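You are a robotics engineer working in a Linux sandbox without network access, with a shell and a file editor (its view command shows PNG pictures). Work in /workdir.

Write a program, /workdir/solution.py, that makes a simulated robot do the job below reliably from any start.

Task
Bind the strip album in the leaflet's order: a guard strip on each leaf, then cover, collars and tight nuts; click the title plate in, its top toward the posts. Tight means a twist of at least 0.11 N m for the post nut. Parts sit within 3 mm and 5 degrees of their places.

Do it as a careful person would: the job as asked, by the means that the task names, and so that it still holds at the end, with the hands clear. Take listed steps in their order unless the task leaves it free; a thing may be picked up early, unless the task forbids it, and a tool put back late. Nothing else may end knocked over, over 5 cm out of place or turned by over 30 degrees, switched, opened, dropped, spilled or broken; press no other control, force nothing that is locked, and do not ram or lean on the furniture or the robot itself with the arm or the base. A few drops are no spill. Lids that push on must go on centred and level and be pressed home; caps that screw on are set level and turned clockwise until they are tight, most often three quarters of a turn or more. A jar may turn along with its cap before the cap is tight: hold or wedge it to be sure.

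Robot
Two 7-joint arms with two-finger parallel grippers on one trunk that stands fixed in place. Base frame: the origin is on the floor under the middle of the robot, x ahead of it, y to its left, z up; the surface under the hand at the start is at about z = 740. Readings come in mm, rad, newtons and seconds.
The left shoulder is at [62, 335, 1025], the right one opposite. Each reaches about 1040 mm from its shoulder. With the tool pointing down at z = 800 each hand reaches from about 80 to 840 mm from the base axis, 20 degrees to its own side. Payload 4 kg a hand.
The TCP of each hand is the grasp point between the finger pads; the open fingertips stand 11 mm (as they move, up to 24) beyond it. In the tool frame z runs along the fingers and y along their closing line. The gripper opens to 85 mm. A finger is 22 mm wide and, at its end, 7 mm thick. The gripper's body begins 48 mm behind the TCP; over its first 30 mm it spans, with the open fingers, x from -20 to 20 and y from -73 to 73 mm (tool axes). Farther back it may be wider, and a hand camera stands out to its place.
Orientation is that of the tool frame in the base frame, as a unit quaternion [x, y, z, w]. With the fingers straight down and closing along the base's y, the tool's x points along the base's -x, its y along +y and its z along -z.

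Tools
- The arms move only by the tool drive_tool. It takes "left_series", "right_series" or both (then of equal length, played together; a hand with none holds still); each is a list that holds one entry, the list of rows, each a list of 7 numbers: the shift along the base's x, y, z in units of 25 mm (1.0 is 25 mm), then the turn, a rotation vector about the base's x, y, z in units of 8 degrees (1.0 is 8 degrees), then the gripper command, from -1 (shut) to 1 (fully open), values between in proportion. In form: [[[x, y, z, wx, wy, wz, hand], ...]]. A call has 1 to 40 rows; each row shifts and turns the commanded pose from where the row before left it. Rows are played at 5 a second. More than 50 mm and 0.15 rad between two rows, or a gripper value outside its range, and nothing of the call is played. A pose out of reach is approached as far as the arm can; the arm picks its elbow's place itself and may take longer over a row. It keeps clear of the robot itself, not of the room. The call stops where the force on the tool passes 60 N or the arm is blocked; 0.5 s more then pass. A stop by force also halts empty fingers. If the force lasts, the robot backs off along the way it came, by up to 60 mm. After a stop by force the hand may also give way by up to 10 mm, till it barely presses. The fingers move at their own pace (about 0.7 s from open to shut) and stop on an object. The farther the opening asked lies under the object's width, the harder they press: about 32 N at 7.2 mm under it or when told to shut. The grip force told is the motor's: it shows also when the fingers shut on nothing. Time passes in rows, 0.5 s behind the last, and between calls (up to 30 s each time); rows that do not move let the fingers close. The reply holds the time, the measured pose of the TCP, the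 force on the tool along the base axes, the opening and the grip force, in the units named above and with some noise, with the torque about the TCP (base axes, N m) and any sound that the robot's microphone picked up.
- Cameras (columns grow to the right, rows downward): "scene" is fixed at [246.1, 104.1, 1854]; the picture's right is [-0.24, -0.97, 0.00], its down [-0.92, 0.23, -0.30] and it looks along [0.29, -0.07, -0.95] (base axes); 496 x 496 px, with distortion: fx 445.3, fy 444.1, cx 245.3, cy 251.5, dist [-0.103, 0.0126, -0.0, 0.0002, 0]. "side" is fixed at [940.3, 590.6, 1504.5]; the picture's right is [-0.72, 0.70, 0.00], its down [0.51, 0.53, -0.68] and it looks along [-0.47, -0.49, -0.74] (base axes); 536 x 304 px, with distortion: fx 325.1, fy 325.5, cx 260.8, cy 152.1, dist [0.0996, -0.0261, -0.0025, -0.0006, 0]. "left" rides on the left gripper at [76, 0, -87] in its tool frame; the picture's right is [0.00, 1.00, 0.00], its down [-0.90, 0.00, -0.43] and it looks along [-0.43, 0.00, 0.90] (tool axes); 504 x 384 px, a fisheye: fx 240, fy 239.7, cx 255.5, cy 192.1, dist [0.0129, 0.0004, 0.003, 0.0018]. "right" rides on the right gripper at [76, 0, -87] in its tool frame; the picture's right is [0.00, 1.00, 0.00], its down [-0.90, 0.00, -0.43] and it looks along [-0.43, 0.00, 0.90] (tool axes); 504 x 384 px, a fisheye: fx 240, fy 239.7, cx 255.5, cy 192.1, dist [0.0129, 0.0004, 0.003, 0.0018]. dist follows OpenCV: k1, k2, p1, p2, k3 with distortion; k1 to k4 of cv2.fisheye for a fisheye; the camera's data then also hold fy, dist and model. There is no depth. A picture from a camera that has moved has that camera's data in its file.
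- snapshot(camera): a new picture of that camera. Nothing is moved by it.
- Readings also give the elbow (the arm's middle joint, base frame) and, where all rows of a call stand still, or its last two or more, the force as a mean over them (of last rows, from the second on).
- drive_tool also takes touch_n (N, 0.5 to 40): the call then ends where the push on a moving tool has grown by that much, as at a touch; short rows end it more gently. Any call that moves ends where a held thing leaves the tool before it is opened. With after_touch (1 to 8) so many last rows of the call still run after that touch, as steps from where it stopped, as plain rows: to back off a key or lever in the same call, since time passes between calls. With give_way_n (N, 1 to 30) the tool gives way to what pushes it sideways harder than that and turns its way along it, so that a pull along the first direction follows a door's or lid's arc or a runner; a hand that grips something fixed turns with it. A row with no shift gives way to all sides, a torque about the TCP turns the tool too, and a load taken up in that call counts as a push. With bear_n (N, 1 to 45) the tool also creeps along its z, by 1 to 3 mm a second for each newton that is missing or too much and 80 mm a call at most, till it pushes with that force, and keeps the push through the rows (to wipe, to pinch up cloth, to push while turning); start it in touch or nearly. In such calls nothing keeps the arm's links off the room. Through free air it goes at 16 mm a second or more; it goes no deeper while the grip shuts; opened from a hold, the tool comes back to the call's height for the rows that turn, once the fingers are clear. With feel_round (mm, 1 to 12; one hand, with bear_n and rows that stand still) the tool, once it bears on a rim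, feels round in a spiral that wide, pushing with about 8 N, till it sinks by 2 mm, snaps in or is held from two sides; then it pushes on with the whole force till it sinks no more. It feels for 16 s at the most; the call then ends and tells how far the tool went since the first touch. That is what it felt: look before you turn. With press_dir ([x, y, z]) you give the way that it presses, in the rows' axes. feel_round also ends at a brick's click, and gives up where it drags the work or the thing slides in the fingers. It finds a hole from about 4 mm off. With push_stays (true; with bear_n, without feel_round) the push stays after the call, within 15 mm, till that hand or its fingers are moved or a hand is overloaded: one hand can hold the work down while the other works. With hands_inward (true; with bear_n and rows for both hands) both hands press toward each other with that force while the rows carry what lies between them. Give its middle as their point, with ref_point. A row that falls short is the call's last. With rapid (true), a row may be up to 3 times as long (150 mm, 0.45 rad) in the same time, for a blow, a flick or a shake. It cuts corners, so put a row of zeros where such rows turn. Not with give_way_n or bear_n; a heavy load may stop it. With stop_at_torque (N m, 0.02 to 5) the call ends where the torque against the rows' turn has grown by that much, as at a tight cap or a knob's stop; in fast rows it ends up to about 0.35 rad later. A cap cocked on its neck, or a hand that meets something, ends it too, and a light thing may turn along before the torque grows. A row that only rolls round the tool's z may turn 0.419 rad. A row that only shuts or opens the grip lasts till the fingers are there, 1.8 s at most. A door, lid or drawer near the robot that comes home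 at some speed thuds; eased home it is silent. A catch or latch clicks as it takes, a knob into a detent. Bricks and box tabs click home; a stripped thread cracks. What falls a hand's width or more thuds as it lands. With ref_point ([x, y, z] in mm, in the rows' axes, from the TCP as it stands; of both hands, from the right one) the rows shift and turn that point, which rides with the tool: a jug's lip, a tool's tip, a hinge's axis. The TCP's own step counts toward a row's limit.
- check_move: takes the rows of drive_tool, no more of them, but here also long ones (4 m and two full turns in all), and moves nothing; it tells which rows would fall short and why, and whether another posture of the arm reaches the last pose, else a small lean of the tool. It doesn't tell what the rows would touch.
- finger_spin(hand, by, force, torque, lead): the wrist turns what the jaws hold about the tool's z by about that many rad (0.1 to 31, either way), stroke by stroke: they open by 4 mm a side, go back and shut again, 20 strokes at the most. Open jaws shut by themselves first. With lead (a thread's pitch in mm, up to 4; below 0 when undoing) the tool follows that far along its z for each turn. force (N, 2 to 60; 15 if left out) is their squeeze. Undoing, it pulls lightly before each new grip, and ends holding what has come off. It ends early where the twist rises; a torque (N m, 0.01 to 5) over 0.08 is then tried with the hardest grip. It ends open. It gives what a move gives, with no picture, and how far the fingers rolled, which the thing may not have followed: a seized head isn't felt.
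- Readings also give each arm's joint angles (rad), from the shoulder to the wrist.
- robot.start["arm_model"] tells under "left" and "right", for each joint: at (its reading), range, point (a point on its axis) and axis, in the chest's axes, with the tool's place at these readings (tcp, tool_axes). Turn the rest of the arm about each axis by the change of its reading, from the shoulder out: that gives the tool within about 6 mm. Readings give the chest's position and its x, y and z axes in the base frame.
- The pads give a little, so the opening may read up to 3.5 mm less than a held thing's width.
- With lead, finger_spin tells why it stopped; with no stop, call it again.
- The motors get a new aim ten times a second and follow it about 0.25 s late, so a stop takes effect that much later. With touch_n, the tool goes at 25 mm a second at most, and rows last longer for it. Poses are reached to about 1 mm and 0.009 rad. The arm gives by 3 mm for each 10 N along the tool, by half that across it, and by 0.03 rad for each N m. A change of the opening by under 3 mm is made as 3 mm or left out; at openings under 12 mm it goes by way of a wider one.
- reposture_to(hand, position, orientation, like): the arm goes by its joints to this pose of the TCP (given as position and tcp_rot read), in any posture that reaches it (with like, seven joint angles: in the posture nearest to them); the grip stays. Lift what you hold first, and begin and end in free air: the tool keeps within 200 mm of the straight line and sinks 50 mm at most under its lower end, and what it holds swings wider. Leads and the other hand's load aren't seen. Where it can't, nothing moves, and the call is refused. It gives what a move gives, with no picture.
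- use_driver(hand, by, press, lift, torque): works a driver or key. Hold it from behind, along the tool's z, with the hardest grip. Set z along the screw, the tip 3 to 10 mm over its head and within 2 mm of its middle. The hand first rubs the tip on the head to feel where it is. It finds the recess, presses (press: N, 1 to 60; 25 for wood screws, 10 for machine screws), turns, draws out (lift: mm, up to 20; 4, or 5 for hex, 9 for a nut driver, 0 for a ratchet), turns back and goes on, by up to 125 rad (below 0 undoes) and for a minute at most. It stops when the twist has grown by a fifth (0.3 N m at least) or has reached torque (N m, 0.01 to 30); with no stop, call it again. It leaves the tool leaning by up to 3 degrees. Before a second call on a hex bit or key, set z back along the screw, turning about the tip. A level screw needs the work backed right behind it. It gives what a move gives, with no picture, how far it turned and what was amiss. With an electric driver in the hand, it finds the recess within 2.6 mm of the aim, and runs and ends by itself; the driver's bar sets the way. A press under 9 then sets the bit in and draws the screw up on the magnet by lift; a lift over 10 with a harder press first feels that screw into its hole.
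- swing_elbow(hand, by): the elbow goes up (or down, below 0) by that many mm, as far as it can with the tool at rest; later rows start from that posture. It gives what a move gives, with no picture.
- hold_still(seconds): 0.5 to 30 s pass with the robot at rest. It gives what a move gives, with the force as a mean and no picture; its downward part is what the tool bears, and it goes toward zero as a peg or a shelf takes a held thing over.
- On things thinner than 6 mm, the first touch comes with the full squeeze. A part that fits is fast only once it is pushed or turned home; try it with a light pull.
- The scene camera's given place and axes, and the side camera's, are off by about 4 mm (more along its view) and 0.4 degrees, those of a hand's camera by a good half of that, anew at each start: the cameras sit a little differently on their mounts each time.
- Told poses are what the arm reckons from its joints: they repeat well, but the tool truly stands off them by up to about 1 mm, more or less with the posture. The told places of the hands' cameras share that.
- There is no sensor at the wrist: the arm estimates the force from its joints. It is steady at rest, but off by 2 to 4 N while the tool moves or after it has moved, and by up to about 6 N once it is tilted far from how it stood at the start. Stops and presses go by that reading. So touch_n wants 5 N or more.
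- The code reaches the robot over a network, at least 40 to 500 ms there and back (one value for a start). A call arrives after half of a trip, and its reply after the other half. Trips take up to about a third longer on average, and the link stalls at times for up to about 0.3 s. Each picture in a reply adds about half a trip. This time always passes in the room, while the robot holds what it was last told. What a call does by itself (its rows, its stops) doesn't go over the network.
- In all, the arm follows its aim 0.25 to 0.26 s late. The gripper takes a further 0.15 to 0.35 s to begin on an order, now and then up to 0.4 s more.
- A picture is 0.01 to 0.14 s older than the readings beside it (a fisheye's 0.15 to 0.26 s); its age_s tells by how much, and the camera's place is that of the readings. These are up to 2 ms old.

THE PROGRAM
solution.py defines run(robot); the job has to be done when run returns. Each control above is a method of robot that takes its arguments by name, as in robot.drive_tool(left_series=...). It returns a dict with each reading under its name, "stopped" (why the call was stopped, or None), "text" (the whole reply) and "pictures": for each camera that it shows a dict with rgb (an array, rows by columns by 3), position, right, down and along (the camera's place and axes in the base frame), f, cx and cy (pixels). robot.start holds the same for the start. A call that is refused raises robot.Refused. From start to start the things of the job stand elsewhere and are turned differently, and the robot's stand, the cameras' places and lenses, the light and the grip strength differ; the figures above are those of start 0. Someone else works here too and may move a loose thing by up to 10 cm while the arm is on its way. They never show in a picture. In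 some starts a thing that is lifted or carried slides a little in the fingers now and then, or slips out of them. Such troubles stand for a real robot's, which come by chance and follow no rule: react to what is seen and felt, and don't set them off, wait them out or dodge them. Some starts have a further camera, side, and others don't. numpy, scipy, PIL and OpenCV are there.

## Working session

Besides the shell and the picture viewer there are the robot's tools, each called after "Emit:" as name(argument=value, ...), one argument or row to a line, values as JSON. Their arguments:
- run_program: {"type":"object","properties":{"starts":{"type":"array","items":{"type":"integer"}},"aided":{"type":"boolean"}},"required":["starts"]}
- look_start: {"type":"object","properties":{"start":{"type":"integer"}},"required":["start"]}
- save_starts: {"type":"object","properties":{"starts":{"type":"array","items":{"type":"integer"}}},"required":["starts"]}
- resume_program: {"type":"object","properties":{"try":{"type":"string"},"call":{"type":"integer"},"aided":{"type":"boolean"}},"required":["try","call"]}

Start 0 reads:
clock: 0.0
left_position: [508.7, 366.2, 1016.6]
left_tcp_rot: [0.0, 1.0, 0.0, 0.0]
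left_force: [0.0, 0.0, 0.0]
left_ft_torque: [0.0, 0.0, 0.0]
left_finger_gap: 85.3
left_gripper_force: 0.0
left_joint angles: [0.375, 0.405, 0.677, 1.522, -0.258, 1.307, -2.812]
left_elbow: [219.8, 274.0, 1409.9]
right_position: [534.0, -100.5, 988.3]
right_tcp_rot: [0.0, 1.0, 0.0, 0.001]
right_force: [0.0, 0.0, 0.0]
right_ft_torque: [0.0, 0.0, 0.0]
right_finger_gap: 85.3
right_gripper_force: 0.0
right_joint angles: [0.136, 0.628, -0.578, 1.267, 0.339, 1.34, 2.438]
right_elbow: [303.0, -303.3, 1367.1]
chest position: [0.1, -0.1, 1024.9]
chest axes: [[1.0, 0.0, 0.0], [0.0, 1.0, 0.0], [0.0, 0.0, 1.0]]
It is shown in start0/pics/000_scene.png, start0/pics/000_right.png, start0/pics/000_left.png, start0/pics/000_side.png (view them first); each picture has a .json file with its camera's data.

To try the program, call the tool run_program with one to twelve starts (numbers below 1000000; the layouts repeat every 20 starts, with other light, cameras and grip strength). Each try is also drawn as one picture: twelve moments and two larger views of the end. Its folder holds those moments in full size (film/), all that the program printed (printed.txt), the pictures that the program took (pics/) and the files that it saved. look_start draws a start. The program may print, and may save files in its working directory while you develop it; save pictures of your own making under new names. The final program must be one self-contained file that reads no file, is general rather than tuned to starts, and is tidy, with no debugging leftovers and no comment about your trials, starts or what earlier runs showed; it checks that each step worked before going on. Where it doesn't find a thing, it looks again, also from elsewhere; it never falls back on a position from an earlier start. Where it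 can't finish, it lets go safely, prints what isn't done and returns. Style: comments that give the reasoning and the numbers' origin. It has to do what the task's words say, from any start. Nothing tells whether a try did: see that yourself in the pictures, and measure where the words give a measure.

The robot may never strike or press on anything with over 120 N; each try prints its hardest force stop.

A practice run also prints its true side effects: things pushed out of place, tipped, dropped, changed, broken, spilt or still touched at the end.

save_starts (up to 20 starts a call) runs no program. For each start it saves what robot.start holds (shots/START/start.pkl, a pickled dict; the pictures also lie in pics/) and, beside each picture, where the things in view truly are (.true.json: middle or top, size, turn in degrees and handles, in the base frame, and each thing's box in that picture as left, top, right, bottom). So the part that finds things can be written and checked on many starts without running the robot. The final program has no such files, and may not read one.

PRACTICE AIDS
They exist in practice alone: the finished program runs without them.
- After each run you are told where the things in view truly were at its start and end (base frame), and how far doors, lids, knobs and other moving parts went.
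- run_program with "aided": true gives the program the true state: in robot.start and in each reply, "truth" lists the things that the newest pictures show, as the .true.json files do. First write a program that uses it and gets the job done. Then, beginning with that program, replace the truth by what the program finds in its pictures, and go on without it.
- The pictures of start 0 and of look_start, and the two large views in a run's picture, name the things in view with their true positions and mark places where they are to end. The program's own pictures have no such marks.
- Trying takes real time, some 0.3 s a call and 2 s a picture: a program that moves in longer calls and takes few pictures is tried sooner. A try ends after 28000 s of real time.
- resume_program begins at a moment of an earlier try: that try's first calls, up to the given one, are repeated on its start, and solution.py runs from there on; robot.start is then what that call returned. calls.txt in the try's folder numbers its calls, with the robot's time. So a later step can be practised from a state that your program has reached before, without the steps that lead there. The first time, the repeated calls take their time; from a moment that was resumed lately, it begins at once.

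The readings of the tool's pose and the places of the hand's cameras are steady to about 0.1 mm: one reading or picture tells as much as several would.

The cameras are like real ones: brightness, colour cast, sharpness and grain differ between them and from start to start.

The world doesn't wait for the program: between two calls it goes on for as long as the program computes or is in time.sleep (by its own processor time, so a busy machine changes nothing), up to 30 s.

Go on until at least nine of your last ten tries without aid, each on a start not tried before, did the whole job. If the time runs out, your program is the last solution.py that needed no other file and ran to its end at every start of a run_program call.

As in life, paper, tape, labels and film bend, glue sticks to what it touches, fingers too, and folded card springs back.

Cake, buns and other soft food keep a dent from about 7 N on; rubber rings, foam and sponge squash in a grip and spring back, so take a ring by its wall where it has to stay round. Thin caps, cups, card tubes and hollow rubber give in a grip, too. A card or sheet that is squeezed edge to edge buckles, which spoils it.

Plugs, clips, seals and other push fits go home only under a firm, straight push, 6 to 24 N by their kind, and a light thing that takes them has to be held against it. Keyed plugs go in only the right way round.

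```bash
cd /workdir; ls -laR . | head -50; for f in start0/pics/*.json; do echo $f; cat $f; echo; done; nproc; free -g; python3 -c "import cv2, scipy, numpy; print(cv2.__version__, scipy.__version__, numpy.__version__)"
```

```text
.:
total 16
drwxr-xr-x  4 agent agent 4096 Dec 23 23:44 .
drwxr-xr-x 22 root  root  4096 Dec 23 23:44 ..
drwxr-xr-x  2 agent agent 4096 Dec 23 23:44 pics
drwxr-xr-x  3 agent agent 4096 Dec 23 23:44 start0

./pics:
total 8
drwxr-xr-x 2 agent agent 4096 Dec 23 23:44 .
drwxr-xr-x 4 agent agent 4096 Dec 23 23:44 ..

./start0:
total 12
drwxr-xr-x 3 agent agent 4096 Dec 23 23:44 .
drwxr-xr-x 4 agent agent 4096 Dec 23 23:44 ..
drwxr-xr-x 2 agent agent 4096 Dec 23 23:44 pics

./start0/pics:
total 1280
drwxr-xr-x 2 agent agent   4096 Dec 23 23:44 .
drwxr-xr-x 3 agent agent   4096 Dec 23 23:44 ..
-rw-r--r-- 1 agent agent    268 Jan  1  1970 000_left.json
-rw-r--r-- 1 agent agent 298652 Jan  1  1970 000_left.png
-rw-r--r-- 1 agent agent    270 Jan  1  1970 000_right.json
-rw-r--r-- 1 agent agent 326142 Jan  1  1970 000_right.png
-rw-r--r-- 1 agent agent    271 Jan  1  1970 000_scene.json
-rw-r--r-- 1 agent agent 383149 Jan  1  1970 000_scene.png
-rw-r--r-- 1 agent agent    275 Jan  1  1970 000_side.json
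-rw-r--r-- 1 agent agent 271182 Jan  1  1970 000_side.png
start0/pics/000_left.json
{"position": [433.6, 366.4, 1103.8], "right": [0.0011, 1.0, -0.0001], "down": [0.9027, -0.001, 0.4303], "along": [0.4303, -0.0005, -0.9027], "f": 240.0, "cx": 255.5, "cy": 192.1, "fy": 239.7, "dist": [0.0129, 0.0004, 0.003, 0.0018], "model": "fisheye", "age_s": 0.178}
start0/pics/000_right.json
{"position": [457.3, -100.8, 1074.6], "right": [0.0017, 1.0, -0.0011], "down": [0.9017, -0.0009, 0.4324], "along": [0.4324, -0.0017, -0.9017], "f": 240.0, "cx": 255.5, "cy": 192.1, "fy": 239.7, "dist": [0.0129, 0.0004, 0.003, 0.0018], "model": "fisheye", "age_s": 0.205}
start0/pics/000_scene.json
{"position": [246.1, 104.1, 1854.0], "right": [-0.2428, -0.9701, 0.0], "down": [-0.9242, 0.2313, -0.3038], "along": [0.2947, -0.0738, -0.9527], "f": 445.3, "cx": 245.3, "cy": 251.5, "fy": 444.1, "dist": [-0.103, 0.0126, -0.0, 0.0002, 0], "model": "radial", "age_s": 0.05}
start0/pics/000_side.json
{"position": [940.3, 590.6, 1504.5], "right": [-0.717, 0.6971, 0.0], "down": [0.5131, 0.5278, -0.6769], "along": [-0.4718, -0.4853, -0.7361], "f": 325.1, "cx": 260.8, "cy": 152.1, "fy": 325.5, "dist": [0.0996, -0.0261, -0.0025, -0.0006, 0], "model": "radial", "age_s": 0.031}
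2
               total        used        free      shared  buff/cache   available
Mem:               3           0           3           0           0           3
Swap:              0           0           0
4.12.0 1.16.1 2.3.5
```

View /workdir/start0/pics/000_scene.png

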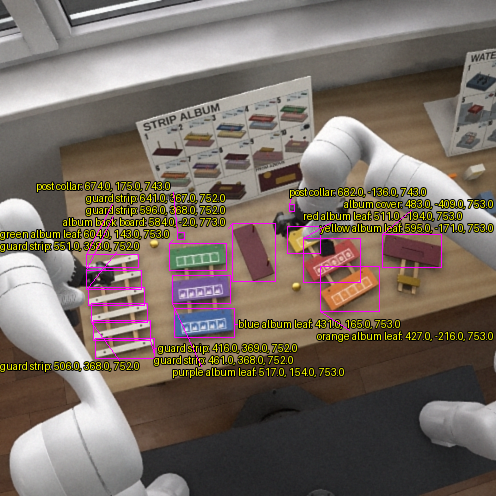

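View /workdir/start0/pics/000_right.png

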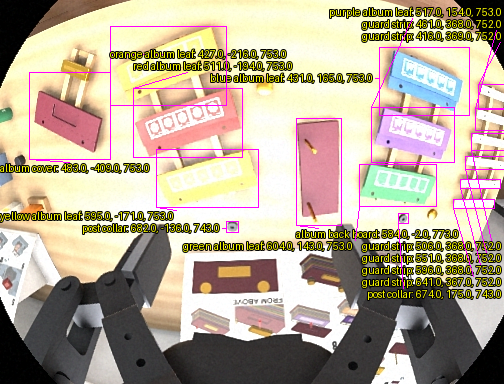

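View /workdir/start0/pics/000_left.png

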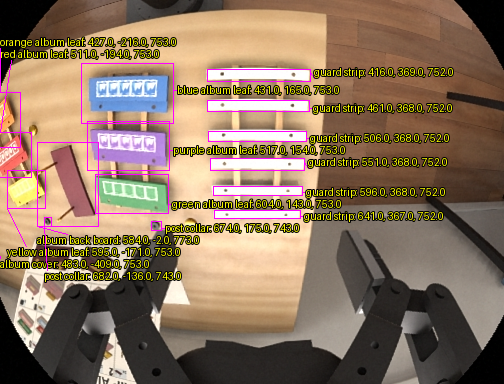

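View /workdir/start0/pics/000_side.png

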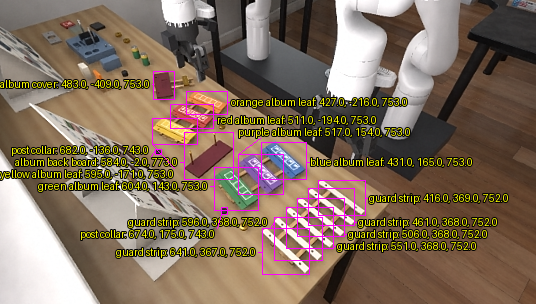

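Emit:
save_starts(
  starts=[0,1,2,3,4,5,6,7,8,9,10,11,12,13,14,15,16,17,18,19],
)

```text
shots/0: start.pkl, pics/000_scene.true.json, pics/000_right.true.json, pics/000_left.true.json, pics/000_side.true.json
shots/1: start.pkl, pics/000_scene.true.json, pics/000_right.true.json, pics/000_left.true.json, pics/000_side.true.json
shots/2: start.pkl, pics/000_scene.true.json, pics/000_right.true.json, pics/000_left.true.json, pics/000_side.true.json
shots/3: start.pkl, pics/000_scene.true.json, pics/000_right.true.json, pics/000_left.true.json, pics/000_side.true.json
shots/4: start.pkl, pics/000_scene.true.json, pics/000_right.true.json, pics/000_left.true.json, pics/000_side.true.json
shots/5: start.pkl, pics/000_scene.true.json, pics/000_right.true.json, pics/000_left.true.json, pics/000_side.true.json
shots/6: start.pkl, pics/000_scene.true.json, pics/000_right.true.json, pics/000_left.true.json, pics/000_side.true.json
shots/7: start.pkl, pics/000_scene.true.json, pics/000_right.true.json, pics/000_left.true.json, pics/000_side.true.json
shots/8: start.pkl, pics/000_scene.true.json, pics/000_right.true.json, pics/000_left.true.json, pics/000_side.true.json
shots/9: start.pkl, pics/000_scene.true.json, pics/000_right.true.json, pics/000_left.true.json, pics/000_side.true.json
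shots/10: start.pkl, pics/000_scene.true.json, pics/000_right.true.json, pics/000_left.true.json, pics/000_side.true.json
shots/11: start.pkl, pics/000_scene.true.json, pics/000_right.true.json, pics/000_left.true.json, pics/000_side.true.json
shots/12: start.pkl, pics/000_scene.true.json, pics/000_right.true.json, pics/000_left.true.json, pics/000_side.true.json
shots/13: start.pkl, pics/000_scene.true.json, pics/000_right.true.json, pics/000_left.true.json, pics/000_side.true.json
shots/14: start.pkl, pics/000_scene.true.json, pics/000_right.true.json, pics/000_left.true.json, pics/000_side.true.json
shots/15: start.pkl, pics/000_scene.true.json, pics/000_right.true.json, pics/000_left.true.json, pics/000_side.true.json
shots/16: start.pkl, pics/000_scene.true.json, pics/000_right.true.json, pics/000_left.true.json, pics/000_side.true.json
shots/17: start.pkl, pics/000_scene.true.json, pics/000_right.true.json, pics/000_left.true.json, pics/000_side.true.json
shots/18: start.pkl, pics/000_scene.true.json, pics/000_right.true.json, pics/000_left.true.json, pics/000_side.true.json
shots/19: start.pkl, pics/000_scene.true.json, pics/000_right.true.json, pics/000_left.true.json, pics/000_side.true.json
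```

```bash
cd /workdir; ls -R shots/0; cat shots/0/pics/000_scene.true.json; echo; cat shots/0/pics/000_right.true.json; python3 -c "
import pickle
d=pickle.load(open('shots/0/start.pkl','rb'))
for k,v in d.items():
    if k=='pictures':
        for c,p in v.items(): print(c,{kk:(vv if kk!='rgb' else vv.shape) for kk,vv in p.items()})
    else: print(k,v)
"
```

```text
shots/0:
pics
start.pkl

shots/0/pics:
000_left.json
000_left.png
000_left.true.json
000_right.json
000_right.png
000_right.true.json
000_scene.json
000_scene.png
000_scene.true.json
000_side.json
000_side.png
000_side.true.json
{"time_s": 0.0, "things": [{"name": "album back board", "centre": [584.0, -2.0, 773.0], "size": [150.0, 60.0, 66.0], "yaw": -173.0, "tilt": 0, "foot_top_z": [740.0, 805.0], "box": [232, 223, 275, 281]}, {"name": "yellow album leaf", "centre": [595.0, -171.0, 753.0], "size": [144.0, 56.0, 6.0], "yaw": -75.0, "tilt": 0, "foot_top_z": [750.0, 756.0], "box": [287, 226, 320, 253]}, {"name": "guard strip", "centre": [416.0, 369.0, 752.0], "size": [144.0, 15.0, 4.0], "yaw": -90.0, "tilt": 0, "foot_top_z": [750.0, 754.0], "box": [95, 338, 154, 358]}, {"name": "blue album leaf", "centre": [431.0, 165.0, 753.0], "size": [144.0, 56.0, 6.0], "yaw": -97.0, "tilt": 0, "foot_top_z": [750.0, 756.0], "box": [174, 308, 234, 337]}, {"name": "guard strip", "centre": [461.0, 368.0, 752.0], "size": [144.0, 15.0, 4.0], "yaw": -90.0, "tilt": 0, "foot_top_z": [750.0, 754.0], "box": [93, 320, 150, 340]}, {"name": "red album leaf", "centre": [511.0, -194.0, 753.0], "size": [144.0, 56.0, 6.0], "yaw": -75.0, "tilt": 0, "foot_top_z": [750.0, 756.0], "box": [303, 238, 360, 282]}, {"name": "guard strip", "centre": [506.0, 368.0, 752.0], "size": [144.0, 15.0, 4.0], "yaw": -90.0, "tilt": 0, "foot_top_z": [750.0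, 754.0], "box": [91, 303, 147, 322]}, {"name": "green album leaf", "centre": [604.0, 143.0, 753.0], "size": [144.0, 56.0, 6.0], "yaw": -97.0, "tilt": 0, "foot_top_z": [750.0, 756.0], "box": [169, 243, 226, 270]}, {"name": "guard strip", "centre": [551.0, 368.0, 752.0], "size": [144.0, 15.0, 4.0], "yaw": -90.0, "tilt": 0, "foot_top_z": [750.0, 754.0], "box": [88, 287, 144, 305]}, {"name": "orange album leaf", "centre": [427.0, -216.0, 753.0], "size": [144.0, 56.0, 6.0], "yaw": -75.0, "tilt": 0, "foot_top_z": [750.0, 756.0], "box": [320, 266, 379, 311]}, {"name": "guard strip", "centre": [596.0, 368.0, 752.0], "size": [144.0, 15.0, 4.0], "yaw": -90.0, "tilt": 0, "foot_top_z": [750.0, 754.0], "box": [86, 270, 141, 289]}, {"name": "purple album leaf", "centre": [517.0, 154.0, 753.0], "size": [144.0, 56.0, 6.0], "yaw": -97.0, "tilt": 0, "foot_top_z": [750.0, 756.0], "box": [172, 275, 230, 303]}, {"name": "guard strip", "centre": [641.0, 367.0, 752.0], "size": [144.0, 15.0, 4.0], "yaw": -90.0, "tilt": 0, "foot_top_z": [750.0, 754.0], "box": [86, 254, 138, 267]}, {"name": "album cover", "centre": [483.0, -409.0, 753.0], "size": [150.0, 58.0, 7.0], "yaw": -117.0, "tilt": 0, "foot_top_z": [750.0, 757.0], "box": [382, 234, 441, 267]}, {"name": "post collar", "centre": [682.0, -136.0, 743.0], "size": [18.0, 18.0, 6.0], "yaw": 67.0, "tilt": 0, "foot_top_z": [740.0, 746.0], "box": [289, 204, 294, 211]}, {"name": "post collar", "centre": [674.0, 175.0, 743.0], "size": [18.0, 18.0, 6.0], "yaw": -48.0, "tilt": 0, "foot_top_z": [740.0, 746.0], "box": [177, 232, 184, 239]}]}
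{"time_s": 0.0, "things": [{"name": "album back board", "centre": [584.0, -2.0, 773.0], "size": [150.0, 60.0, 66.0], "yaw": -173.0, "tilt": 0, "foot_top_z": [740.0, 805.0], "box": [296, 118, 341, 225]}, {"name": "yellow album leaf", "centre": [595.0, -171.0, 753.0], "size": [144.0, 56.0, 6.0], "yaw": -75.0, "tilt": 0, "foot_top_z": [750.0, 756.0], "box": [156, 149, 258, 207]}, {"name": "guard strip", "centre": [416.0, 369.0, 752.0], "size": [144.0, 15.0, 4.0], "yaw": -90.0, "tilt": 0, "foot_top_z": [750.0, 754.0], "box": [478, 84, 522, 109]}, {"name": "blue album leaf", "centre": [431.0, 165.0, 753.0], "size": [144.0, 56.0, 6.0], "yaw": -97.0, "tilt": 0, "foot_top_z": [750.0, 756.0], "box": [379, 47, 469, 115]}, {"name": "guard strip", "centre": [461.0, 368.0, 752.0], "size": [144.0, 15.0, 4.0], "yaw": -90.0, "tilt": 0, "foot_top_z": [750.0, 754.0], "box": [475, 108, 518, 130]}, {"name": "red album leaf", "centre": [511.0, -194.0, 753.0], "size": [144.0, 56.0, 6.0], "yaw": -75.0, "tilt": 0, "foot_top_z": [750.0, 756.0], "box": [133, 88, 242, 157]}, {"name": "guard strip", "centre": [506.0, 368.0, 752.0], "size": [144.0, 15.0, 4.0], "yaw": -90.0, "tilt": 0, "foot_top_z": [750.0, 754.0], "box": [471, 133, 512, 150]}, {"name": "green album leaf", "centre": [604.0, 143.0, 753.0], "size": [144.0, 56.0, 6.0], "yaw": -97.0, "tilt": 0, "foot_top_z": [750.0, 756.0], "box": [359, 164, 436, 206]}, {"name": "guard strip", "centre": [551.0, 368.0, 752.0], "size": [144.0, 15.0, 4.0], "yaw": -90.0, "tilt": 0, "foot_top_z": [750.0, 754.0], "box": [465, 156, 507, 169]}, {"name": "orange album leaf", "centre": [427.0, -216.0, 753.0], "size": [144.0, 56.0, 6.0], "yaw": -75.0, "tilt": 0, "foot_top_z": [750.0, 756.0], "box": [110, 26, 226, 105]}, {"name": "guard strip", "centre": [596.0, 368.0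, 752.0], "size": [144.0, 15.0, 4.0], "yaw": -90.0, "tilt": 0, "foot_top_z": [750.0, 754.0], "box": [460, 179, 500, 188]}, {"name": "purple album leaf", "centre": [517.0, 154.0, 753.0], "size": [144.0, 56.0, 6.0], "yaw": -97.0, "tilt": 0, "foot_top_z": [750.0, 756.0], "box": [371, 107, 454, 162]}, {"name": "guard strip", "centre": [641.0, 367.0, 752.0], "size": [144.0, 15.0, 4.0], "yaw": -90.0, "tilt": 0, "foot_top_z": [750.0, 754.0], "box": [453, 199, 494, 208]}, {"name": "album cover", "centre": [483.0, -409.0, 753.0], "size": [150.0, 58.0, 7.0], "yaw": -117.0, "tilt": 0, "foot_top_z": [750.0, 757.0], "box": [29, 72, 110, 159]}, {"name": "post collar", "centre": [682.0, -136.0, 743.0], "size": [18.0, 18.0, 6.0], "yaw": 67.0, "tilt": 0, "foot_top_z": [740.0, 746.0], "box": [226, 221, 238, 232]}, {"name": "post collar", "centre": [674.0, 175.0, 743.0], "size": [18.0, 18.0, 6.0], "yaw": -48.0, "tilt": 0, "foot_top_z": [740.0, 746.0], "box": [398, 213, 408, 223]}]}stopped None
text clock: 0.0
left_position: [508.7, 366.2, 1016.6]
left_tcp_rot: [0.0, 1.0, 0.0, 0.0]
left_force: [0.0, 0.0, 0.0]
left_ft_torque: [0.0, 0.0, 0.0]
left_finger_gap: 85.3
left_gripper_force: 0.0
left_joint angles: [0.375, 0.405, 0.677, 1.522, -0.258, 1.307, -2.812]
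left_elbow: [219.8, 274.0, 1409.9]
right_position: [534.0, -100.5, 988.3]
right_tcp_rot: [0.0, 1.0, 0.0, 0.001]
right_force: [0.0, 0.0, 0.0]
right_ft_torque: [0.0, 0.0, 0.0]
right_finger_gap: 85.3
right_gripper_force: 0.0
right_joint angles: [0.136, 0.628, -0.578, 1.267, 0.339, 1.34, 2.438]
right_elbow: [303.0, -303.3, 1367.1]
chest position: [0.1, -0.1, 1024.9]
chest axes: [[1.0, 0.0, 0.0], [0.0, 1.0, 0.0], [0.0, 0.0, 1.0]]
clock 0.0
left_position [508.7, 366.2, 1016.6]
left_tcp_rot [0.0, 1.0, 0.0, 0.0]
left_force [0.0, 0.0, 0.0]
left_ft_torque [0.0, 0.0, 0.0]
left_finger_gap 85.3
left_gripper_force 0.0
left_joint angles [0.375, 0.405, 0.677, 1.522, -0.258, 1.307, -2.812]
left_elbow [219.8, 274.0, 1409.9]
right_position [534.0, -100.5, 988.3]
right_tcp_rot [0.0, 1.0, 0.0, 0.001]
right_force [0.0, 0.0, 0.0]
right_ft_torque [0.0, 0.0, 0.0]
right_finger_gap 85.3
right_gripper_force 0.0
right_joint angles [0.136, 0.628, -0.578, 1.267, 0.339, 1.34, 2.438]
right_elbow [303.0, -303.3, 1367.1]
chest position [0.1, -0.1, 1024.9]
chest axes [[1.0, 0.0, 0.0], [0.0, 1.0, 0.0], [0.0, 0.0, 1.0]]
scene {'position': array([ 246.1,  104.1, 1854. ]), 'right': array([-0.2428, -0.9701,  0.    ]), 'down': array([-0.9242,  0.2313, -0.3038]), 'along': array([ 0.2947, -0.0738, -0.9527]), 'f': 445.3, 'cx': 245.3, 'cy': 251.5, 'fy': 444.1, 'dist': array([-0.103 ,  0.0126, -0.    ,  0.0002,  0.    ]), 'model': 'radial', 'age_s': 0.05, 'rgb': (496, 496, 3)}
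right {'position': array([ 457.3, -100.8, 1074.6]), 'right': array([ 0.0017,  1.    , -0.0011]), 'down': array([ 9.017e-01, -9.000e-04,  4.324e-01]), 'along': array([ 0.4324, -0.0017, -0.9017]), 'f': 240.0, 'cx': 255.5, 'cy': 192.1, 'fy': 239.7, 'dist': array([0.0129, 0.0004, 0.003 , 0.0018]), 'model': 'fisheye', 'age_s': 0.205, 'rgb': (384, 504, 3)}
left {'position': array([ 433.6,  366.4, 1103.8]), 'right': array([ 1.1e-03,  1.0e+00, -1.0e-04]), 'down': array([ 0.9027, -0.001 ,  0.4303]), 'along': array([ 4.303e-01, -5.000e-04, -9.027e-01]), 'f': 240.0, 'cx': 255.5, 'cy': 192.1, 'fy': 239.7, 'dist': array([0.0129, 0.0004, 0.003 , 0.0018]), 'model': 'fisheye', 'age_s': 0.178, 'rgb': (384, 504, 3)}
side {'position': array([ 940.3,  590.6, 1504.5]), 'right': array([-0.717 ,  0.6971,  0.    ]), 'down': array([ 0.5131,  0.5278, -0.6769]), 'along': array([-0.4718, -0.4853, -0.7361]), 'f': 325.1, 'cx': 260.8, 'cy': 152.1, 'fy': 325.5, 'dist': array([ 0.0996, -0.0261, -0.0025, -0.0006,  0.    ]), 'model': 'radial', 'age_s': 0.031, 'rgb': (304, 536, 3)}
arm_model {'left': {'at': [0.37559, 0.40527, 0.67754, 1.52158, -0.25866, 1.30655, -2.81103], 'range': [[-3.05433, 3.05433], [-2.19911, 2.19911], [-3.05433, 3.05433], [0.03491, 2.53073], [-3.05433, 3.05433], [-2.04204, 2.04204], [-3.05433, 3.05433]], 'point': [[60.0, 330.0, -128.4], [62.0, 335.0, 0.0], [141.5, 310.5, 193.3], [220.2, 274.1, 385.1], [412.1, 333.4, 329.0], [508.9, 366.4, 301.3], [508.9, 366.3, 133.9]], 'axis': [[0.0, 0.0, -1.0], [0.3668, 0.9303, 0.0], [0.3667, -0.1446, 0.919], [-0.2502, 0.9361, 0.2471], [0.913, 0.3131, -0.2615], [-0.3243, 0.946, 0.0003], [-0.0005, 0.0002, -1.0]], 'slides': [False, False, False, False, False, False, False], 'tcp': [508.8, 366.3, -8.2], 'tool_axes': [[-1.0, 0.0003, 0.0005], [0.0003, 1.0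, 0.0002], [-0.0005, 0.0002, -1.0]]}, 'right': {'at': [0.13683, 0.62832, -0.57805, 1.26711, 0.33824, 1.33989, 2.4384], 'range': [[-3.05433, 3.05433], [-2.19911, 2.19911], [-3.05433, 3.05433], [0.03491, 2.53073], [-3.05433, 3.05433], [-2.04204, 2.04204], [-3.05433, 3.05433]], 'point': [[60.0, -330.0, -128.4], [60.7, -335.3, 0.0], [184.1, -324.8, 170.2], [303.1, -303.0, 342.4], [454.6, -167.1, 297.0], [533.2, -100.3, 272.9], [533.5, -100.4, 105.4]], 'axis': [[0.0, 0.0, 1.0], [-0.1364, 0.9907, 0.0], [-0.5823, -0.0802, -0.809], [-0.5521, 0.7694, 0.3212], [-0.7435, -0.6287, 0.2279], [-0.646, 0.7633, -0.002], [-0.0021, 0.0009, 1.0]], 'slides': [False, False, False, False, False, False, False], 'tcp': [533.8, -100.5, -36.6], 'tool_axes': [[-1.0, 0.0009, -0.0021], [0.0009, 1.0, -0.0008], [0.0021, -0.0009, -1.0]]}}
```

```bash
cd /workdir; mkdir -p v; cat > lib0.py <<'E'
import pickle, json, numpy as np, cv2
from PIL import Image
def load(s):
    return pickle.load(open(f'/workdir/shots/{s}/start.pkl','rb'))
def truth(s):
    out=[]
    import glob
    for f in glob.glob(f'/workdir/shots/{s}/pics/*.true.json'):
        for t in json.load(open(f))['things']:
            if not any(t['name']==o['name'] and t['centre']==o['centre'] for o in out): out.append(t)
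    return out
def up(a,k=2): return cv2.resize(a,None,fx=k,fy=k,interpolation=cv2.INTER_CUBIC)
def save(a,n): Image.fromarray(a).save('/workdir/v/'+n+'.png')
E
python3 -c "
from lib0 import *
for s in range(20):
    d=load(s); print('==',s,{c:(p['rgb'].shape,p['f'],p.get('model'),p['position'].tolist()) for c,p in d['pictures'].items()}, d['left_position'],d['right_position'],d['chest position'])
    for t in sorted(truth(s),key=lambda t:t['name']): print('   ',t['name'],t['centre'],t['size'],t['yaw'],t['foot_top_z'],{k:v for k,v in t.items() if k not in('name','centre','size','yaw','foot_top_z','box','tilt')})
" > all.txt; head -90 all.txt; grep == all.txt
python3 -c "
from lib0 import *
d=load(0)
save(up(d['pictures']['scene']['rgb'][60:400],3),'a')
save(up(d['pictures']['right']['rgb'],3),'b')
"
```

```text
== 0 {'scene': ((496, 496, 3), 445.3, 'radial', [246.1, 104.1, 1854.0]), 'right': ((384, 504, 3), 240.0, 'fisheye', [457.3, -100.8, 1074.6]), 'left': ((384, 504, 3), 240.0, 'fisheye', [433.6, 366.4, 1103.8]), 'side': ((304, 536, 3), 325.1, 'radial', [940.3, 590.6, 1504.5])} [508.7, 366.2, 1016.6] [534.0, -100.5, 988.3] [0.1, -0.1, 1024.9]
    album back board [584.0, -2.0, 773.0] [150.0, 60.0, 66.0] -173.0 [740.0, 805.0] {}
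    album cover [483.0, -409.0, 753.0] [150.0, 58.0, 7.0] -117.0 [750.0, 757.0] {}
    blue album leaf [431.0, 165.0, 753.0] [144.0, 56.0, 6.0] -97.0 [750.0, 756.0] {}
    green album leaf [604.0, 143.0, 753.0] [144.0, 56.0, 6.0] -97.0 [750.0, 756.0] {}
    guard strip [416.0, 369.0, 752.0] [144.0, 15.0, 4.0] -90.0 [750.0, 754.0] {}
    guard strip [461.0, 368.0, 752.0] [144.0, 15.0, 4.0] -90.0 [750.0, 754.0] {}
    guard strip [506.0, 368.0, 752.0] [144.0, 15.0, 4.0] -90.0 [750.0, 754.0] {}
    guard strip [551.0, 368.0, 752.0] [144.0, 15.0, 4.0] -90.0 [750.0, 754.0] {}
    guard strip [596.0, 368.0, 752.0] [144.0, 15.0, 4.0] -90.0 [750.0, 754.0] {}
    guard strip [641.0, 367.0, 752.0] [144.0, 15.0, 4.0] -90.0 [750.0, 754.0] {}
    orange album leaf [427.0, -216.0, 753.0] [144.0, 56.0, 6.0] -75.0 [750.0, 756.0] {}
    post collar [682.0, -136.0, 743.0] [18.0, 18.0, 6.0] 67.0 [740.0, 746.0] {}
    post collar [674.0, 175.0, 743.0] [18.0, 18.0, 6.0] -48.0 [740.0, 746.0] {}
    purple album leaf [517.0, 154.0, 753.0] [144.0, 56.0, 6.0] -97.0 [750.0, 756.0] {}
    red album leaf [511.0, -194.0, 753.0] [144.0, 56.0, 6.0] -75.0 [750.0, 756.0] {}
    yellow album leaf [595.0, -171.0, 753.0] [144.0, 56.0, 6.0] -75.0 [750.0, 756.0] {}
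== 1 {'scene': ((496, 496, 3), 429.2, 'radial', [670.9, -103.9, 1870.5]), 'right': ((384, 504, 3), 240.0, 'fisheye', [429.1, -199.2, 1132.0]), 'left': ((384, 504, 3), 240.0, 'fisheye', [385.2, 289.5, 1107.4]), 'side': ((304, 536, 3), 337.7, 'radial', [110.4, -822.2, 1406.3])} [460.7, 288.9, 1020.3] [505.5, -198.4, 1045.5] [0.1, -0.0, 1024.7]
    album back board [490.0, -70.0, 773.0] [150.0, 60.0, 66.0] -119.0 [740.0, 805.0] {}
    album cover [498.0, -459.0, 753.0] [150.0, 58.0, 7.0] -105.0 [750.0, 757.0] {}
    blue album leaf [502.0, 124.0, 753.0] [144.0, 56.0, 6.0] -104.0 [750.0, 756.0] {}
    green album leaf [671.0, 83.0, 753.0] [144.0, 56.0, 6.0] -104.0 [750.0, 756.0] {}
    guard strip [449.0, 303.0, 752.0] [144.0, 15.0, 4.0] -90.0 [750.0, 754.0] {}
    guard strip [494.0, 303.0, 752.0] [144.0, 15.0, 4.0] -90.0 [750.0, 754.0] {}
    guard strip [539.0, 303.0, 752.0] [144.0, 15.0, 4.0] -90.0 [750.0, 754.0] {}
    guard strip [584.0, 303.0, 752.0] [144.0, 15.0, 4.0] -90.0 [750.0, 754.0] {}
    guard strip [629.0, 303.0, 752.0] [144.0, 15.0, 4.0] -90.0 [750.0, 754.0] {}
    guard strip [674.0, 303.0, 752.0] [144.0, 15.0, 4.0] -90.0 [750.0, 754.0] {}
    orange album leaf [510.0, -263.0, 753.0] [144.0, 56.0, 6.0] -89.0 [750.0, 756.0] {}
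    post collar [353.0, 279.0, 743.0] [18.0, 18.0, 6.0] -127.0 [740.0, 746.0] {}
    post collar [639.0, -25.0, 743.0] [18.0, 18.0, 6.0] -99.0 [740.0, 746.0] {}
    purple album leaf [586.0, 103.0, 753.0] [144.0, 56.0, 6.0] -104.0 [750.0, 756.0] {}
    red album leaf [597.0, -261.0, 753.0] [144.0, 56.0, 6.0] -89.0 [750.0, 756.0] {}
    yellow album leaf [684.0, -258.0, 753.0] [144.0, 56.0, 6.0] -89.0 [750.0, 756.0] {}
== 2 {'scene': ((496, 496, 3), 592.1, 'radial', [192.8, 268.8, 2192.4]), 'right': ((384, 504, 3), 240.0, 'fisheye', [372.4, -101.6, 1167.7]), 'left': ((384, 504, 3), 240.0, 'fisheye', [446.0, 346.1, 1077.7]), 'side': ((304, 536, 3), 401.2, 'radial', [144.2, 1052.4, 1688.4])} [521.5, 346.7, 990.6] [448.5, -102.3, 1081.3] [-0.0, 0.1, 1024.6]
    album back board [576.0, -25.0, 773.0] [150.0, 60.0, 66.0] 178.0 [740.0, 805.0] {}
    album cover [563.0, -373.0, 753.0] [150.0, 58.0, 7.0] -78.0 [750.0, 757.0] {}
    blue album leaf [483.0, 124.0, 753.0] [144.0, 56.0, 6.0] -91.0 [750.0, 756.0] {}
    green album leaf [657.0, 122.0, 753.0] [144.0, 56.0, 6.0] -91.0 [750.0, 756.0] {}
    guard strip [410.0, 420.0, 752.0] [144.0, 15.0, 4.0] -87.0 [750.0, 754.0] {}
    guard strip [455.0, 422.0, 752.0] [144.0, 15.0, 4.0] -87.0 [750.0, 754.0] {}
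    guard strip [500.0, 425.0, 752.0] [144.0, 15.0, 4.0] -87.0 [750.0, 754.0] {}
    guard strip [545.0, 427.0, 752.0] [144.0, 15.0, 4.0] -87.0 [750.0, 754.0] {}
    guard strip [590.0, 429.0, 752.0] [144.0, 15.0, 4.0] -87.0 [750.0, 754.0] {}
    guard strip [634.0, 431.0, 752.0] [144.0, 15.0, 4.0] -87.0 [750.0, 754.0] {}
    orange album leaf [419.0, -156.0, 753.0] [144.0, 56.0, 6.0] -89.0 [750.0, 756.0] {}
    post collar [449.0, 284.0, 743.0] [18.0, 18.0, 6.0] 10.0 [740.0, 746.0] {}
    post collar [470.0, 5.0, 743.0] [18.0, 18.0, 6.0] 28.0 [740.0, 746.0] {}
    purple album leaf [570.0, 123.0, 753.0] [144.0, 56.0, 6.0] -91.0 [750.0, 756.0] {}
    red album leaf [506.0, -155.0, 753.0] [144.0, 56.0, 6.0] -89.0 [750.0, 756.0] {}
    yellow album leaf [593.0, -153.0, 753.0] [144.0, 56.0, 6.0] -89.0 [750.0, 756.0] {}
== 3 {'scene': ((496, 496, 3), 603.6, 'radial', [-108.1, 260.9, 2144.4]), 'right': ((384, 504, 3), 240.0, 'fisheye', [296.6, -44.3, 1136.1]), 'left': ((384, 504, 3), 240.0, 'fisheye', [418.0, 386.5, 1107.7]), 'side': ((304, 536, 3), 266.9, 'radial', [775.8, -672.2, 1485.3])} [493.3, 386.9, 1020.4] [373.5, -44.8, 1050.0] [-0.1, -0.0, 1024.7]
    album back board [475.0, -8.0, 773.0] [150.0, 60.0, 66.0] -88.0 [740.0, 805.0] {}
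    album cover [613.0, -330.0, 753.0] [150.0, 58.0, 7.0] -90.0 [750.0, 757.0] {}
    blue album leaf [342.0, 158.0, 753.0] [144.0, 56.0, 6.0] -86.0 [750.0, 756.0] {}
    green album leaf [516.0, 171.0, 753.0] [144.0, 56.0, 6.0] -86.0 [750.0, 756.0] {}
    guard strip [276.0, 359.0, 752.0] [144.0, 15.0, 4.0] -96.0 [750.0, 754.0] {}
    guard strip [321.0, 355.0, 752.0] [144.0, 15.0, 4.0] -96.0 [750.0, 754.0] {}
    guard strip [366.0, 351.0, 752.0] [144.0, 15.0, 4.0] -96.0 [750.0, 754.0] {}
    guard strip [411.0, 346.0, 752.0] [144.0, 15.0, 4.0] -96.0 [750.0, 754.0] {}
    guard strip [456.0, 342.0, 752.0] [144.0, 15.0, 4.0] -96.0 [750.0, 754.0] {}
    guard strip [500.0, 338.0, 752.0] [144.0, 15.0, 4.0] -96.0 [750.0, 754.0] {}
    orange album leaf [346.0, -194.0, 753.0] [144.0, 56.0, 6.0] -93.0 [750.0, 756.0] {}
    post collar [286.0, -179.0, 743.0] [18.0, 18.0, 6.0] -173.0 [740.0, 746.0] {}
    post collar [263.0, -303.0, 743.0] [18.0, 18.0, 6.0] -43.0 [740.0, 746.0] {}
    purple album leaf [429.0, 165.0, 753.0] [144.0, 56.0, 6.0] -86.0 [750.0, 756.0] {}
    red album leaf [433.0, -198.0, 753.0] [144.0, 56.0, 6.0] -93.0 [750.0, 756.0] {}
    yellow album leaf [520.0, -202.0, 753.0] [144.0, 56.0, 6.0] -93.0 [750.0, 756.0] {}
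== 4 {'scene': ((496, 496, 3), 435.0, 'radial', [490.2, 209.7, 1898.8]), 'right': ((384, 504, 3), 240.0, 'fisheye', [376.0, -81.3, 1134.7]), 'left': ((384, 504, 3), 240.0, 'fisheye', [439.8, 403.6, 1156.3]), 'side': ((304, 536, 3), 401.2, 'radial', [-113.8, 674.7, 1945.8])} [514.9, 403.4, 1069.2] [452.6, -80.6, 1048.3] [0.0, 0.1, 1024.7]
    album back board [534.0, 25.0, 773.0] [150.0, 60.0, 66.0] -105.0 [740.0, 805.0] {}
    album cover [642.0, -377.0, 753.0] [150.0, 58.0, 7.0] -114.0 [750.0, 757.0] {}
    blue album leaf [393.0, 205.0, 753.0] [144.0, 56.0, 6.0] -87.0 [750.0, 756.0] {}
    green album leaf [567.0, 214.0, 753.0] [144.0, 56.0, 6.0] -87.0 [750.0, 756.0] {}
    guard strip [370.0, 399.0, 752.0] [144.0, 15.0, 4.0] -90.0 [750.0, 754.0] {}
    guard strip [415.0, 399.0, 752.0] [144.0, 15.0, 4.0] -90.0 [750.0, 754.0] {}
    guard strip [460.0, 399.0, 752.0] [144.0, 15.0, 4.0] -90.0 [750.0, 754.0] {}
    guard strip [505.0, 399.0, 752.0] [144.0, 15.0, 4.0] -90.0 [750.0, 754.0] {}
    guard strip [550.0, 399.0, 752.0] [144.0, 15.0, 4.0] -90.0 [750.0, 754.0] {}
    guard strip [595.0, 400.0, 752.0] [144.0, 15.0, 4.0] -90.0 [750.0, 754.0] {}
    orange album leaf [341.0, -129.0, 753.0] [144.0, 56.0, 6.0] -98.0 [750.0, 756.0] {}
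    post collar [624.0, 33.0, 743.0] [18.0, 18.0, 6.0] 175.0 [740.0, 746.0] {}
    post collar [374.0, 47.0, 743.0] [18.0, 18.0, 6.0] 146.0 [740.0, 746.0] {}
    purple album leaf [480.0, 209.0, 753.0] [144.0, 56.0, 6.0] -87.0 [750.0, 756.0] {}
    red album leaf [427.0, -142.0, 753.0] [144.0, 56.0, 6.0] -98.0 [750.0, 756.0] {}
    yellow album leaf [513.0, -155.0, 753.0] [144.0, 56.0, 6.0] -98.0 [750.0, 756.0] {}
== 5 {'scene': ((496, 496, 3), 519.5, 'radial', [421.7, -109.3, 2240.7]), 'right': ((384, 504, 3), 240.0, 'fisheye', [463.1, -77.1, 1079.6]), 'left': ((384, 504, 3), 240.0, 'fisheye', [452.8, 428.0, 1091.6]), 'side': ((304, 536, 3), 321.2, 'radial', [217.0, 792.1, 1483.6])} [529.3, 427.7, 1004.4] [537.9, -76.7, 993.3] [0.0, -0.0, 1025.0]
    album back board [440.0, 29.0, 773.0] [150.0, 60.0, 66.0] -92.0 [740.0, 805.0] {}
    album cover [527.0, -376.0, 753.0] [150.0, 58.0, 7.0] -104.0 [750.0, 757.0] {}
    blue album leaf [301.0, 219.0, 753.0] [144.0, 56.0, 6.0] -94.0 [750.0, 756.0] {}
    green album leaf [475.0, 208.0, 753.0] [144.0, 56.0, 6.0] -94.0 [750.0, 756.0] {}
== 0 {'scene': ((496, 496, 3), 445.3, 'radial', [246.1, 104.1, 1854.0]), 'right': ((384, 504, 3), 240.0, 'fisheye', [457.3, -100.8, 1074.6]), 'left': ((384, 504, 3), 240.0, 'fisheye', [433.6, 366.4, 1103.8]), 'side': ((304, 536, 3), 325.1, 'radial', [940.3, 590.6, 1504.5])} [508.7, 366.2, 1016.6] [534.0, -100.5, 988.3] [0.1, -0.1, 1024.9]
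== 1 {'scene': ((496, 496, 3), 429.2, 'radial', [670.9, -103.9, 1870.5]), 'right': ((384, 504, 3), 240.0, 'fisheye', [429.1, -199.2, 1132.0]), 'left': ((384, 504, 3), 240.0, 'fisheye', [385.2, 289.5, 1107.4]), 'side': ((304, 536, 3), 337.7, 'radial', [110.4, -822.2, 1406.3])} [460.7, 288.9, 1020.3] [505.5, -198.4, 1045.5] [0.1, -0.0, 1024.7]
== 2 {'scene': ((496, 496, 3), 592.1, 'radial', [192.8, 268.8, 2192.4]), 'right': ((384, 504, 3), 240.0, 'fisheye', [372.4, -101.6, 1167.7]), 'left': ((384, 504, 3), 240.0, 'fisheye', [446.0, 346.1, 1077.7]), 'side': ((304, 536, 3), 401.2, 'radial', [144.2, 1052.4, 1688.4])} [521.5, 346.7, 990.6] [448.5, -102.3, 1081.3] [-0.0, 0.1, 1024.6]
== 3 {'scene': ((496, 496, 3), 603.6, 'radial', [-108.1, 260.9, 2144.4]), 'right': ((384, 504, 3), 240.0, 'fisheye', [296.6, -44.3, 1136.1]), 'left': ((384, 504, 3), 240.0, 'fisheye', [418.0, 386.5, 1107.7]), 'side': ((304, 536, 3), 266.9, 'radial', [775.8, -672.2, 1485.3])} [493.3, 386.9, 1020.4] [373.5, -44.8, 1050.0] [-0.1, -0.0, 1024.7]
== 4 {'scene': ((496, 496, 3), 435.0, 'radial', [490.2, 209.7, 1898.8]), 'right': ((384, 504, 3), 240.0, 'fisheye', [376.0, -81.3, 1134.7]), 'left': ((384, 504, 3), 240.0, 'fisheye', [439.8, 403.6, 1156.3]), 'side': ((304, 536, 3), 401.2, 'radial', [-113.8, 674.7, 1945.8])} [514.9, 403.4, 1069.2] [452.6, -80.6, 1048.3] [0.0, 0.1, 1024.7]
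== 5 {'scene': ((496, 496, 3), 519.5, 'radial', [421.7, -109.3, 2240.7]), 'right': ((384, 504, 3), 240.0, 'fisheye', [463.1, -77.1, 1079.6]), 'left': ((384, 504, 3), 240.0, 'fisheye', [452.8, 428.0, 1091.6]), 'side': ((304, 536, 3), 321.2, 'radial', [217.0, 792.1, 1483.6])} [529.3, 427.7, 1004.4] [537.9, -76.7, 993.3] [0.0, -0.0, 1025.0]
== 6 {'scene': ((496, 496, 3), 446.3, 'radial', [791.1, 214.8, 1869.6]), 'right': ((384, 504, 3), 240.0, 'fisheye', [449.8, -134.4, 1088.6]), 'left': ((384, 504, 3), 240.0, 'fisheye', [411.1, 395.4, 1120.7]), 'side': ((304, 536, 3), 401.2, 'radial', [-373.3, -512.3, 1698.4])} [486.4, 396.1, 1033.5] [526.1, -134.7, 1002.0] [0.2, -0.1, 1024.8]
== 7 {'scene': ((496, 496, 3), 603.6, 'radial', [300.1, -1095.4, 1598.3]), 'right': ((384, 504, 3), 240.0, 'fisheye', [376.8, -84.8, 1115.3]), 'left': ((384, 504, 3), 240.0, 'fisheye', [467.3, 465.5, 1106.5]), 'side': ((304, 536, 3), 401.2, 'radial', [-398.2, 529.5, 1793.5])} [543.1, 464.6, 1019.4] [451.9, -84.1, 1029.1] [0.0, -0.0, 1024.8]
== 8 {'scene': ((496, 496, 3), 478.7, 'radial', [769.6, 55.1, 1890.3]), 'right': ((384, 504, 3), 240.0, 'fisheye', [300.2, -10.7, 1116.9]), 'left': ((384, 504, 3), 240.0, 'fisheye', [353.8, 334.0, 1163.4]), 'side': ((304, 536, 3), 401.2, 'radial', [-153.2, 1024.7, 2225.0])} [429.7, 333.2, 1076.5] [375.7, -9.4, 1030.0] [-0.1, -0.0, 1024.8]
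== 9 {'scene': ((496, 496, 3), 474.4, 'radial', [514.9, 349.7, 1884.0]), 'right': ((384, 504, 3), 240.0, 'fisheye', [299.2, 40.7, 1105.3]), 'left': ((384, 504, 3), 240.0, 'fisheye', [390.6, 602.3, 1110.1]), 'side': ((304, 536, 3), 401.2, 'radial', [-125.8, 1144.6, 1597.8])} [467.1, 602.1, 1022.9] [373.8, 40.7, 1018.8] [0.1, 0.1, 1024.6]
== 10 {'scene': ((496, 496, 3), 404.7, 'radial', [712.6, 54.6, 1816.4]), 'right': ((384, 504, 3), 240.0, 'fisheye', [300.3, 12.9, 1082.8]), 'left': ((384, 504, 3), 240.0, 'fisheye', [379.0, 431.2, 1124.5]), 'side': ((304, 536, 3), 313.5, 'radial', [30.2, 745.9, 1491.1])} [455.1, 432.0, 1037.5] [375.8, 12.1, 996.3] [-0.0, 0.2, 1024.7]
== 11 {'scene': ((496, 496, 3), 546.9, 'radial', [805.5, -68.0, 2190.3]), 'right': ((384, 504, 3), 240.0, 'fisheye', [299.1, -21.0, 1150.4]), 'left': ((384, 504, 3), 240.0, 'fisheye', [384.2, 402.1, 1179.1]), 'side': ((304, 536, 3), 326.3, 'radial', [325.9, 840.4, 1402.9])} [459.3, 401.7, 1092.0] [375.5, -20.8, 1064.2] [0.1, 0.1, 1024.7]
== 12 {'scene': ((496, 496, 3), 473.5, 'radial', [674.8, -26.2, 1906.1]), 'right': ((384, 504, 3), 240.0, 'fisheye', [457.9, -107.1, 1100.3]), 'left': ((384, 504, 3), 240.0, 'fisheye', [383.7, 289.7, 1147.1]), 'side': ((304, 536, 3), 401.2, 'radial', [204.1, -1034.5, 1684.4])} [459.8, 289.3, 1059.9] [533.0, -106.6, 1013.9] [0.0, -0.0, 1024.6]
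== 13 {'scene': ((496, 496, 3), 432.3, 'radial', [550.7, -130.2, 1891.5]), 'right': ((384, 504, 3), 240.0, 'fisheye', [456.9, -100.1, 1079.9]), 'left': ((384, 504, 3), 240.0, 'fisheye', [431.4, 362.5, 1140.8]), 'side': ((304, 536, 3), 353.5, 'radial', [258.2, -763.3, 1479.1])} [506.6, 361.8, 1054.0] [533.7, -99.5, 994.0] [-0.1, 0.0, 1024.9]
== 14 {'scene': ((496, 496, 3), 551.2, 'radial', [742.6, -53.6, 2211.5]), 'right': ((384, 504, 3), 240.0, 'fisheye', [378.8, -75.7, 1163.7]), 'left': ((384, 504, 3), 240.0, 'fisheye', [438.5, 357.8, 1138.9]), 'side': ((304, 536, 3), 333.3, 'radial', [118.6, 692.8, 1528.0])} [514.7, 357.2, 1051.8] [453.6, -75.2, 1077.6] [0.1, -0.0, 1024.8]
== 15 {'scene': ((496, 496, 3), 443.9, 'radial', [367.4, 42.3, 1848.5]), 'right': ((384, 504, 3), 240.0, 'fisheye', [448.6, -143.1, 1098.9]), 'left': ((384, 504, 3), 240.0, 'fisheye', [403.9, 402.3, 1094.5]), 'side': ((304, 536, 3), 300.4, 'radial', [946.8, 727.3, 1488.3])} [480.2, 402.9, 1007.5] [523.6, -143.8, 1012.5] [0.1, 0.0, 1024.7]
== 16 {'scene': ((496, 496, 3), 576.5, 'radial', [745.7, -145.4, 2205.6]), 'right': ((384, 504, 3), 240.0, 'fisheye', [373.0, -103.1, 1163.8]), 'left': ((384, 504, 3), 240.0, 'fisheye', [418.2, 226.0, 1097.4]), 'side': ((304, 536, 3), 322.2, 'radial', [245.5, -860.6, 1430.6])} [494.6, 226.0, 1009.9] [447.5, -102.9, 1077.6] [0.1, 0.1, 1024.8]
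== 17 {'scene': ((496, 496, 3), 554.6, 'radial', [678.0, -70.0, 2227.2]), 'right': ((384, 504, 3), 240.0, 'fisheye', [452.6, -125.4, 1080.5]), 'left': ((384, 504, 3), 240.0, 'fisheye', [340.9, 195.1, 1157.9]), 'side': ((304, 536, 3), 374.8, 'radial', [136.7, -806.5, 1374.7])} [416.6, 195.7, 1070.7] [528.5, -126.5, 993.8] [-0.0, -0.1, 1024.8]
== 18 {'scene': ((496, 496, 3), 479.6, 'radial', [782.7, 146.9, 1798.7]), 'right': ((384, 504, 3), 240.0, 'fisheye', [436.7, -186.7, 1107.1]), 'left': ((384, 504, 3), 240.0, 'fisheye', [398.9, 266.0, 1126.9]), 'side': ((304, 536, 3), 310.7, 'radial', [109.2, -784.8, 1445.9])} [474.8, 265.6, 1039.8] [511.4, -186.0, 1020.6] [0.0, -0.1, 1024.8]
== 19 {'scene': ((496, 496, 3), 474.3, 'radial', [153.5, 59.5, 1841.5]), 'right': ((384, 504, 3), 240.0, 'fisheye', [457.5, -110.3, 1084.6]), 'left': ((384, 504, 3), 240.0, 'fisheye', [393.7, 272.5, 1171.1]), 'side': ((304, 536, 3), 329.6, 'radial', [919.4, 522.7, 1517.1])} [469.8, 272.5, 1083.9] [532.1, -110.0, 998.0] [0.0, 0.1, 1024.6]
```

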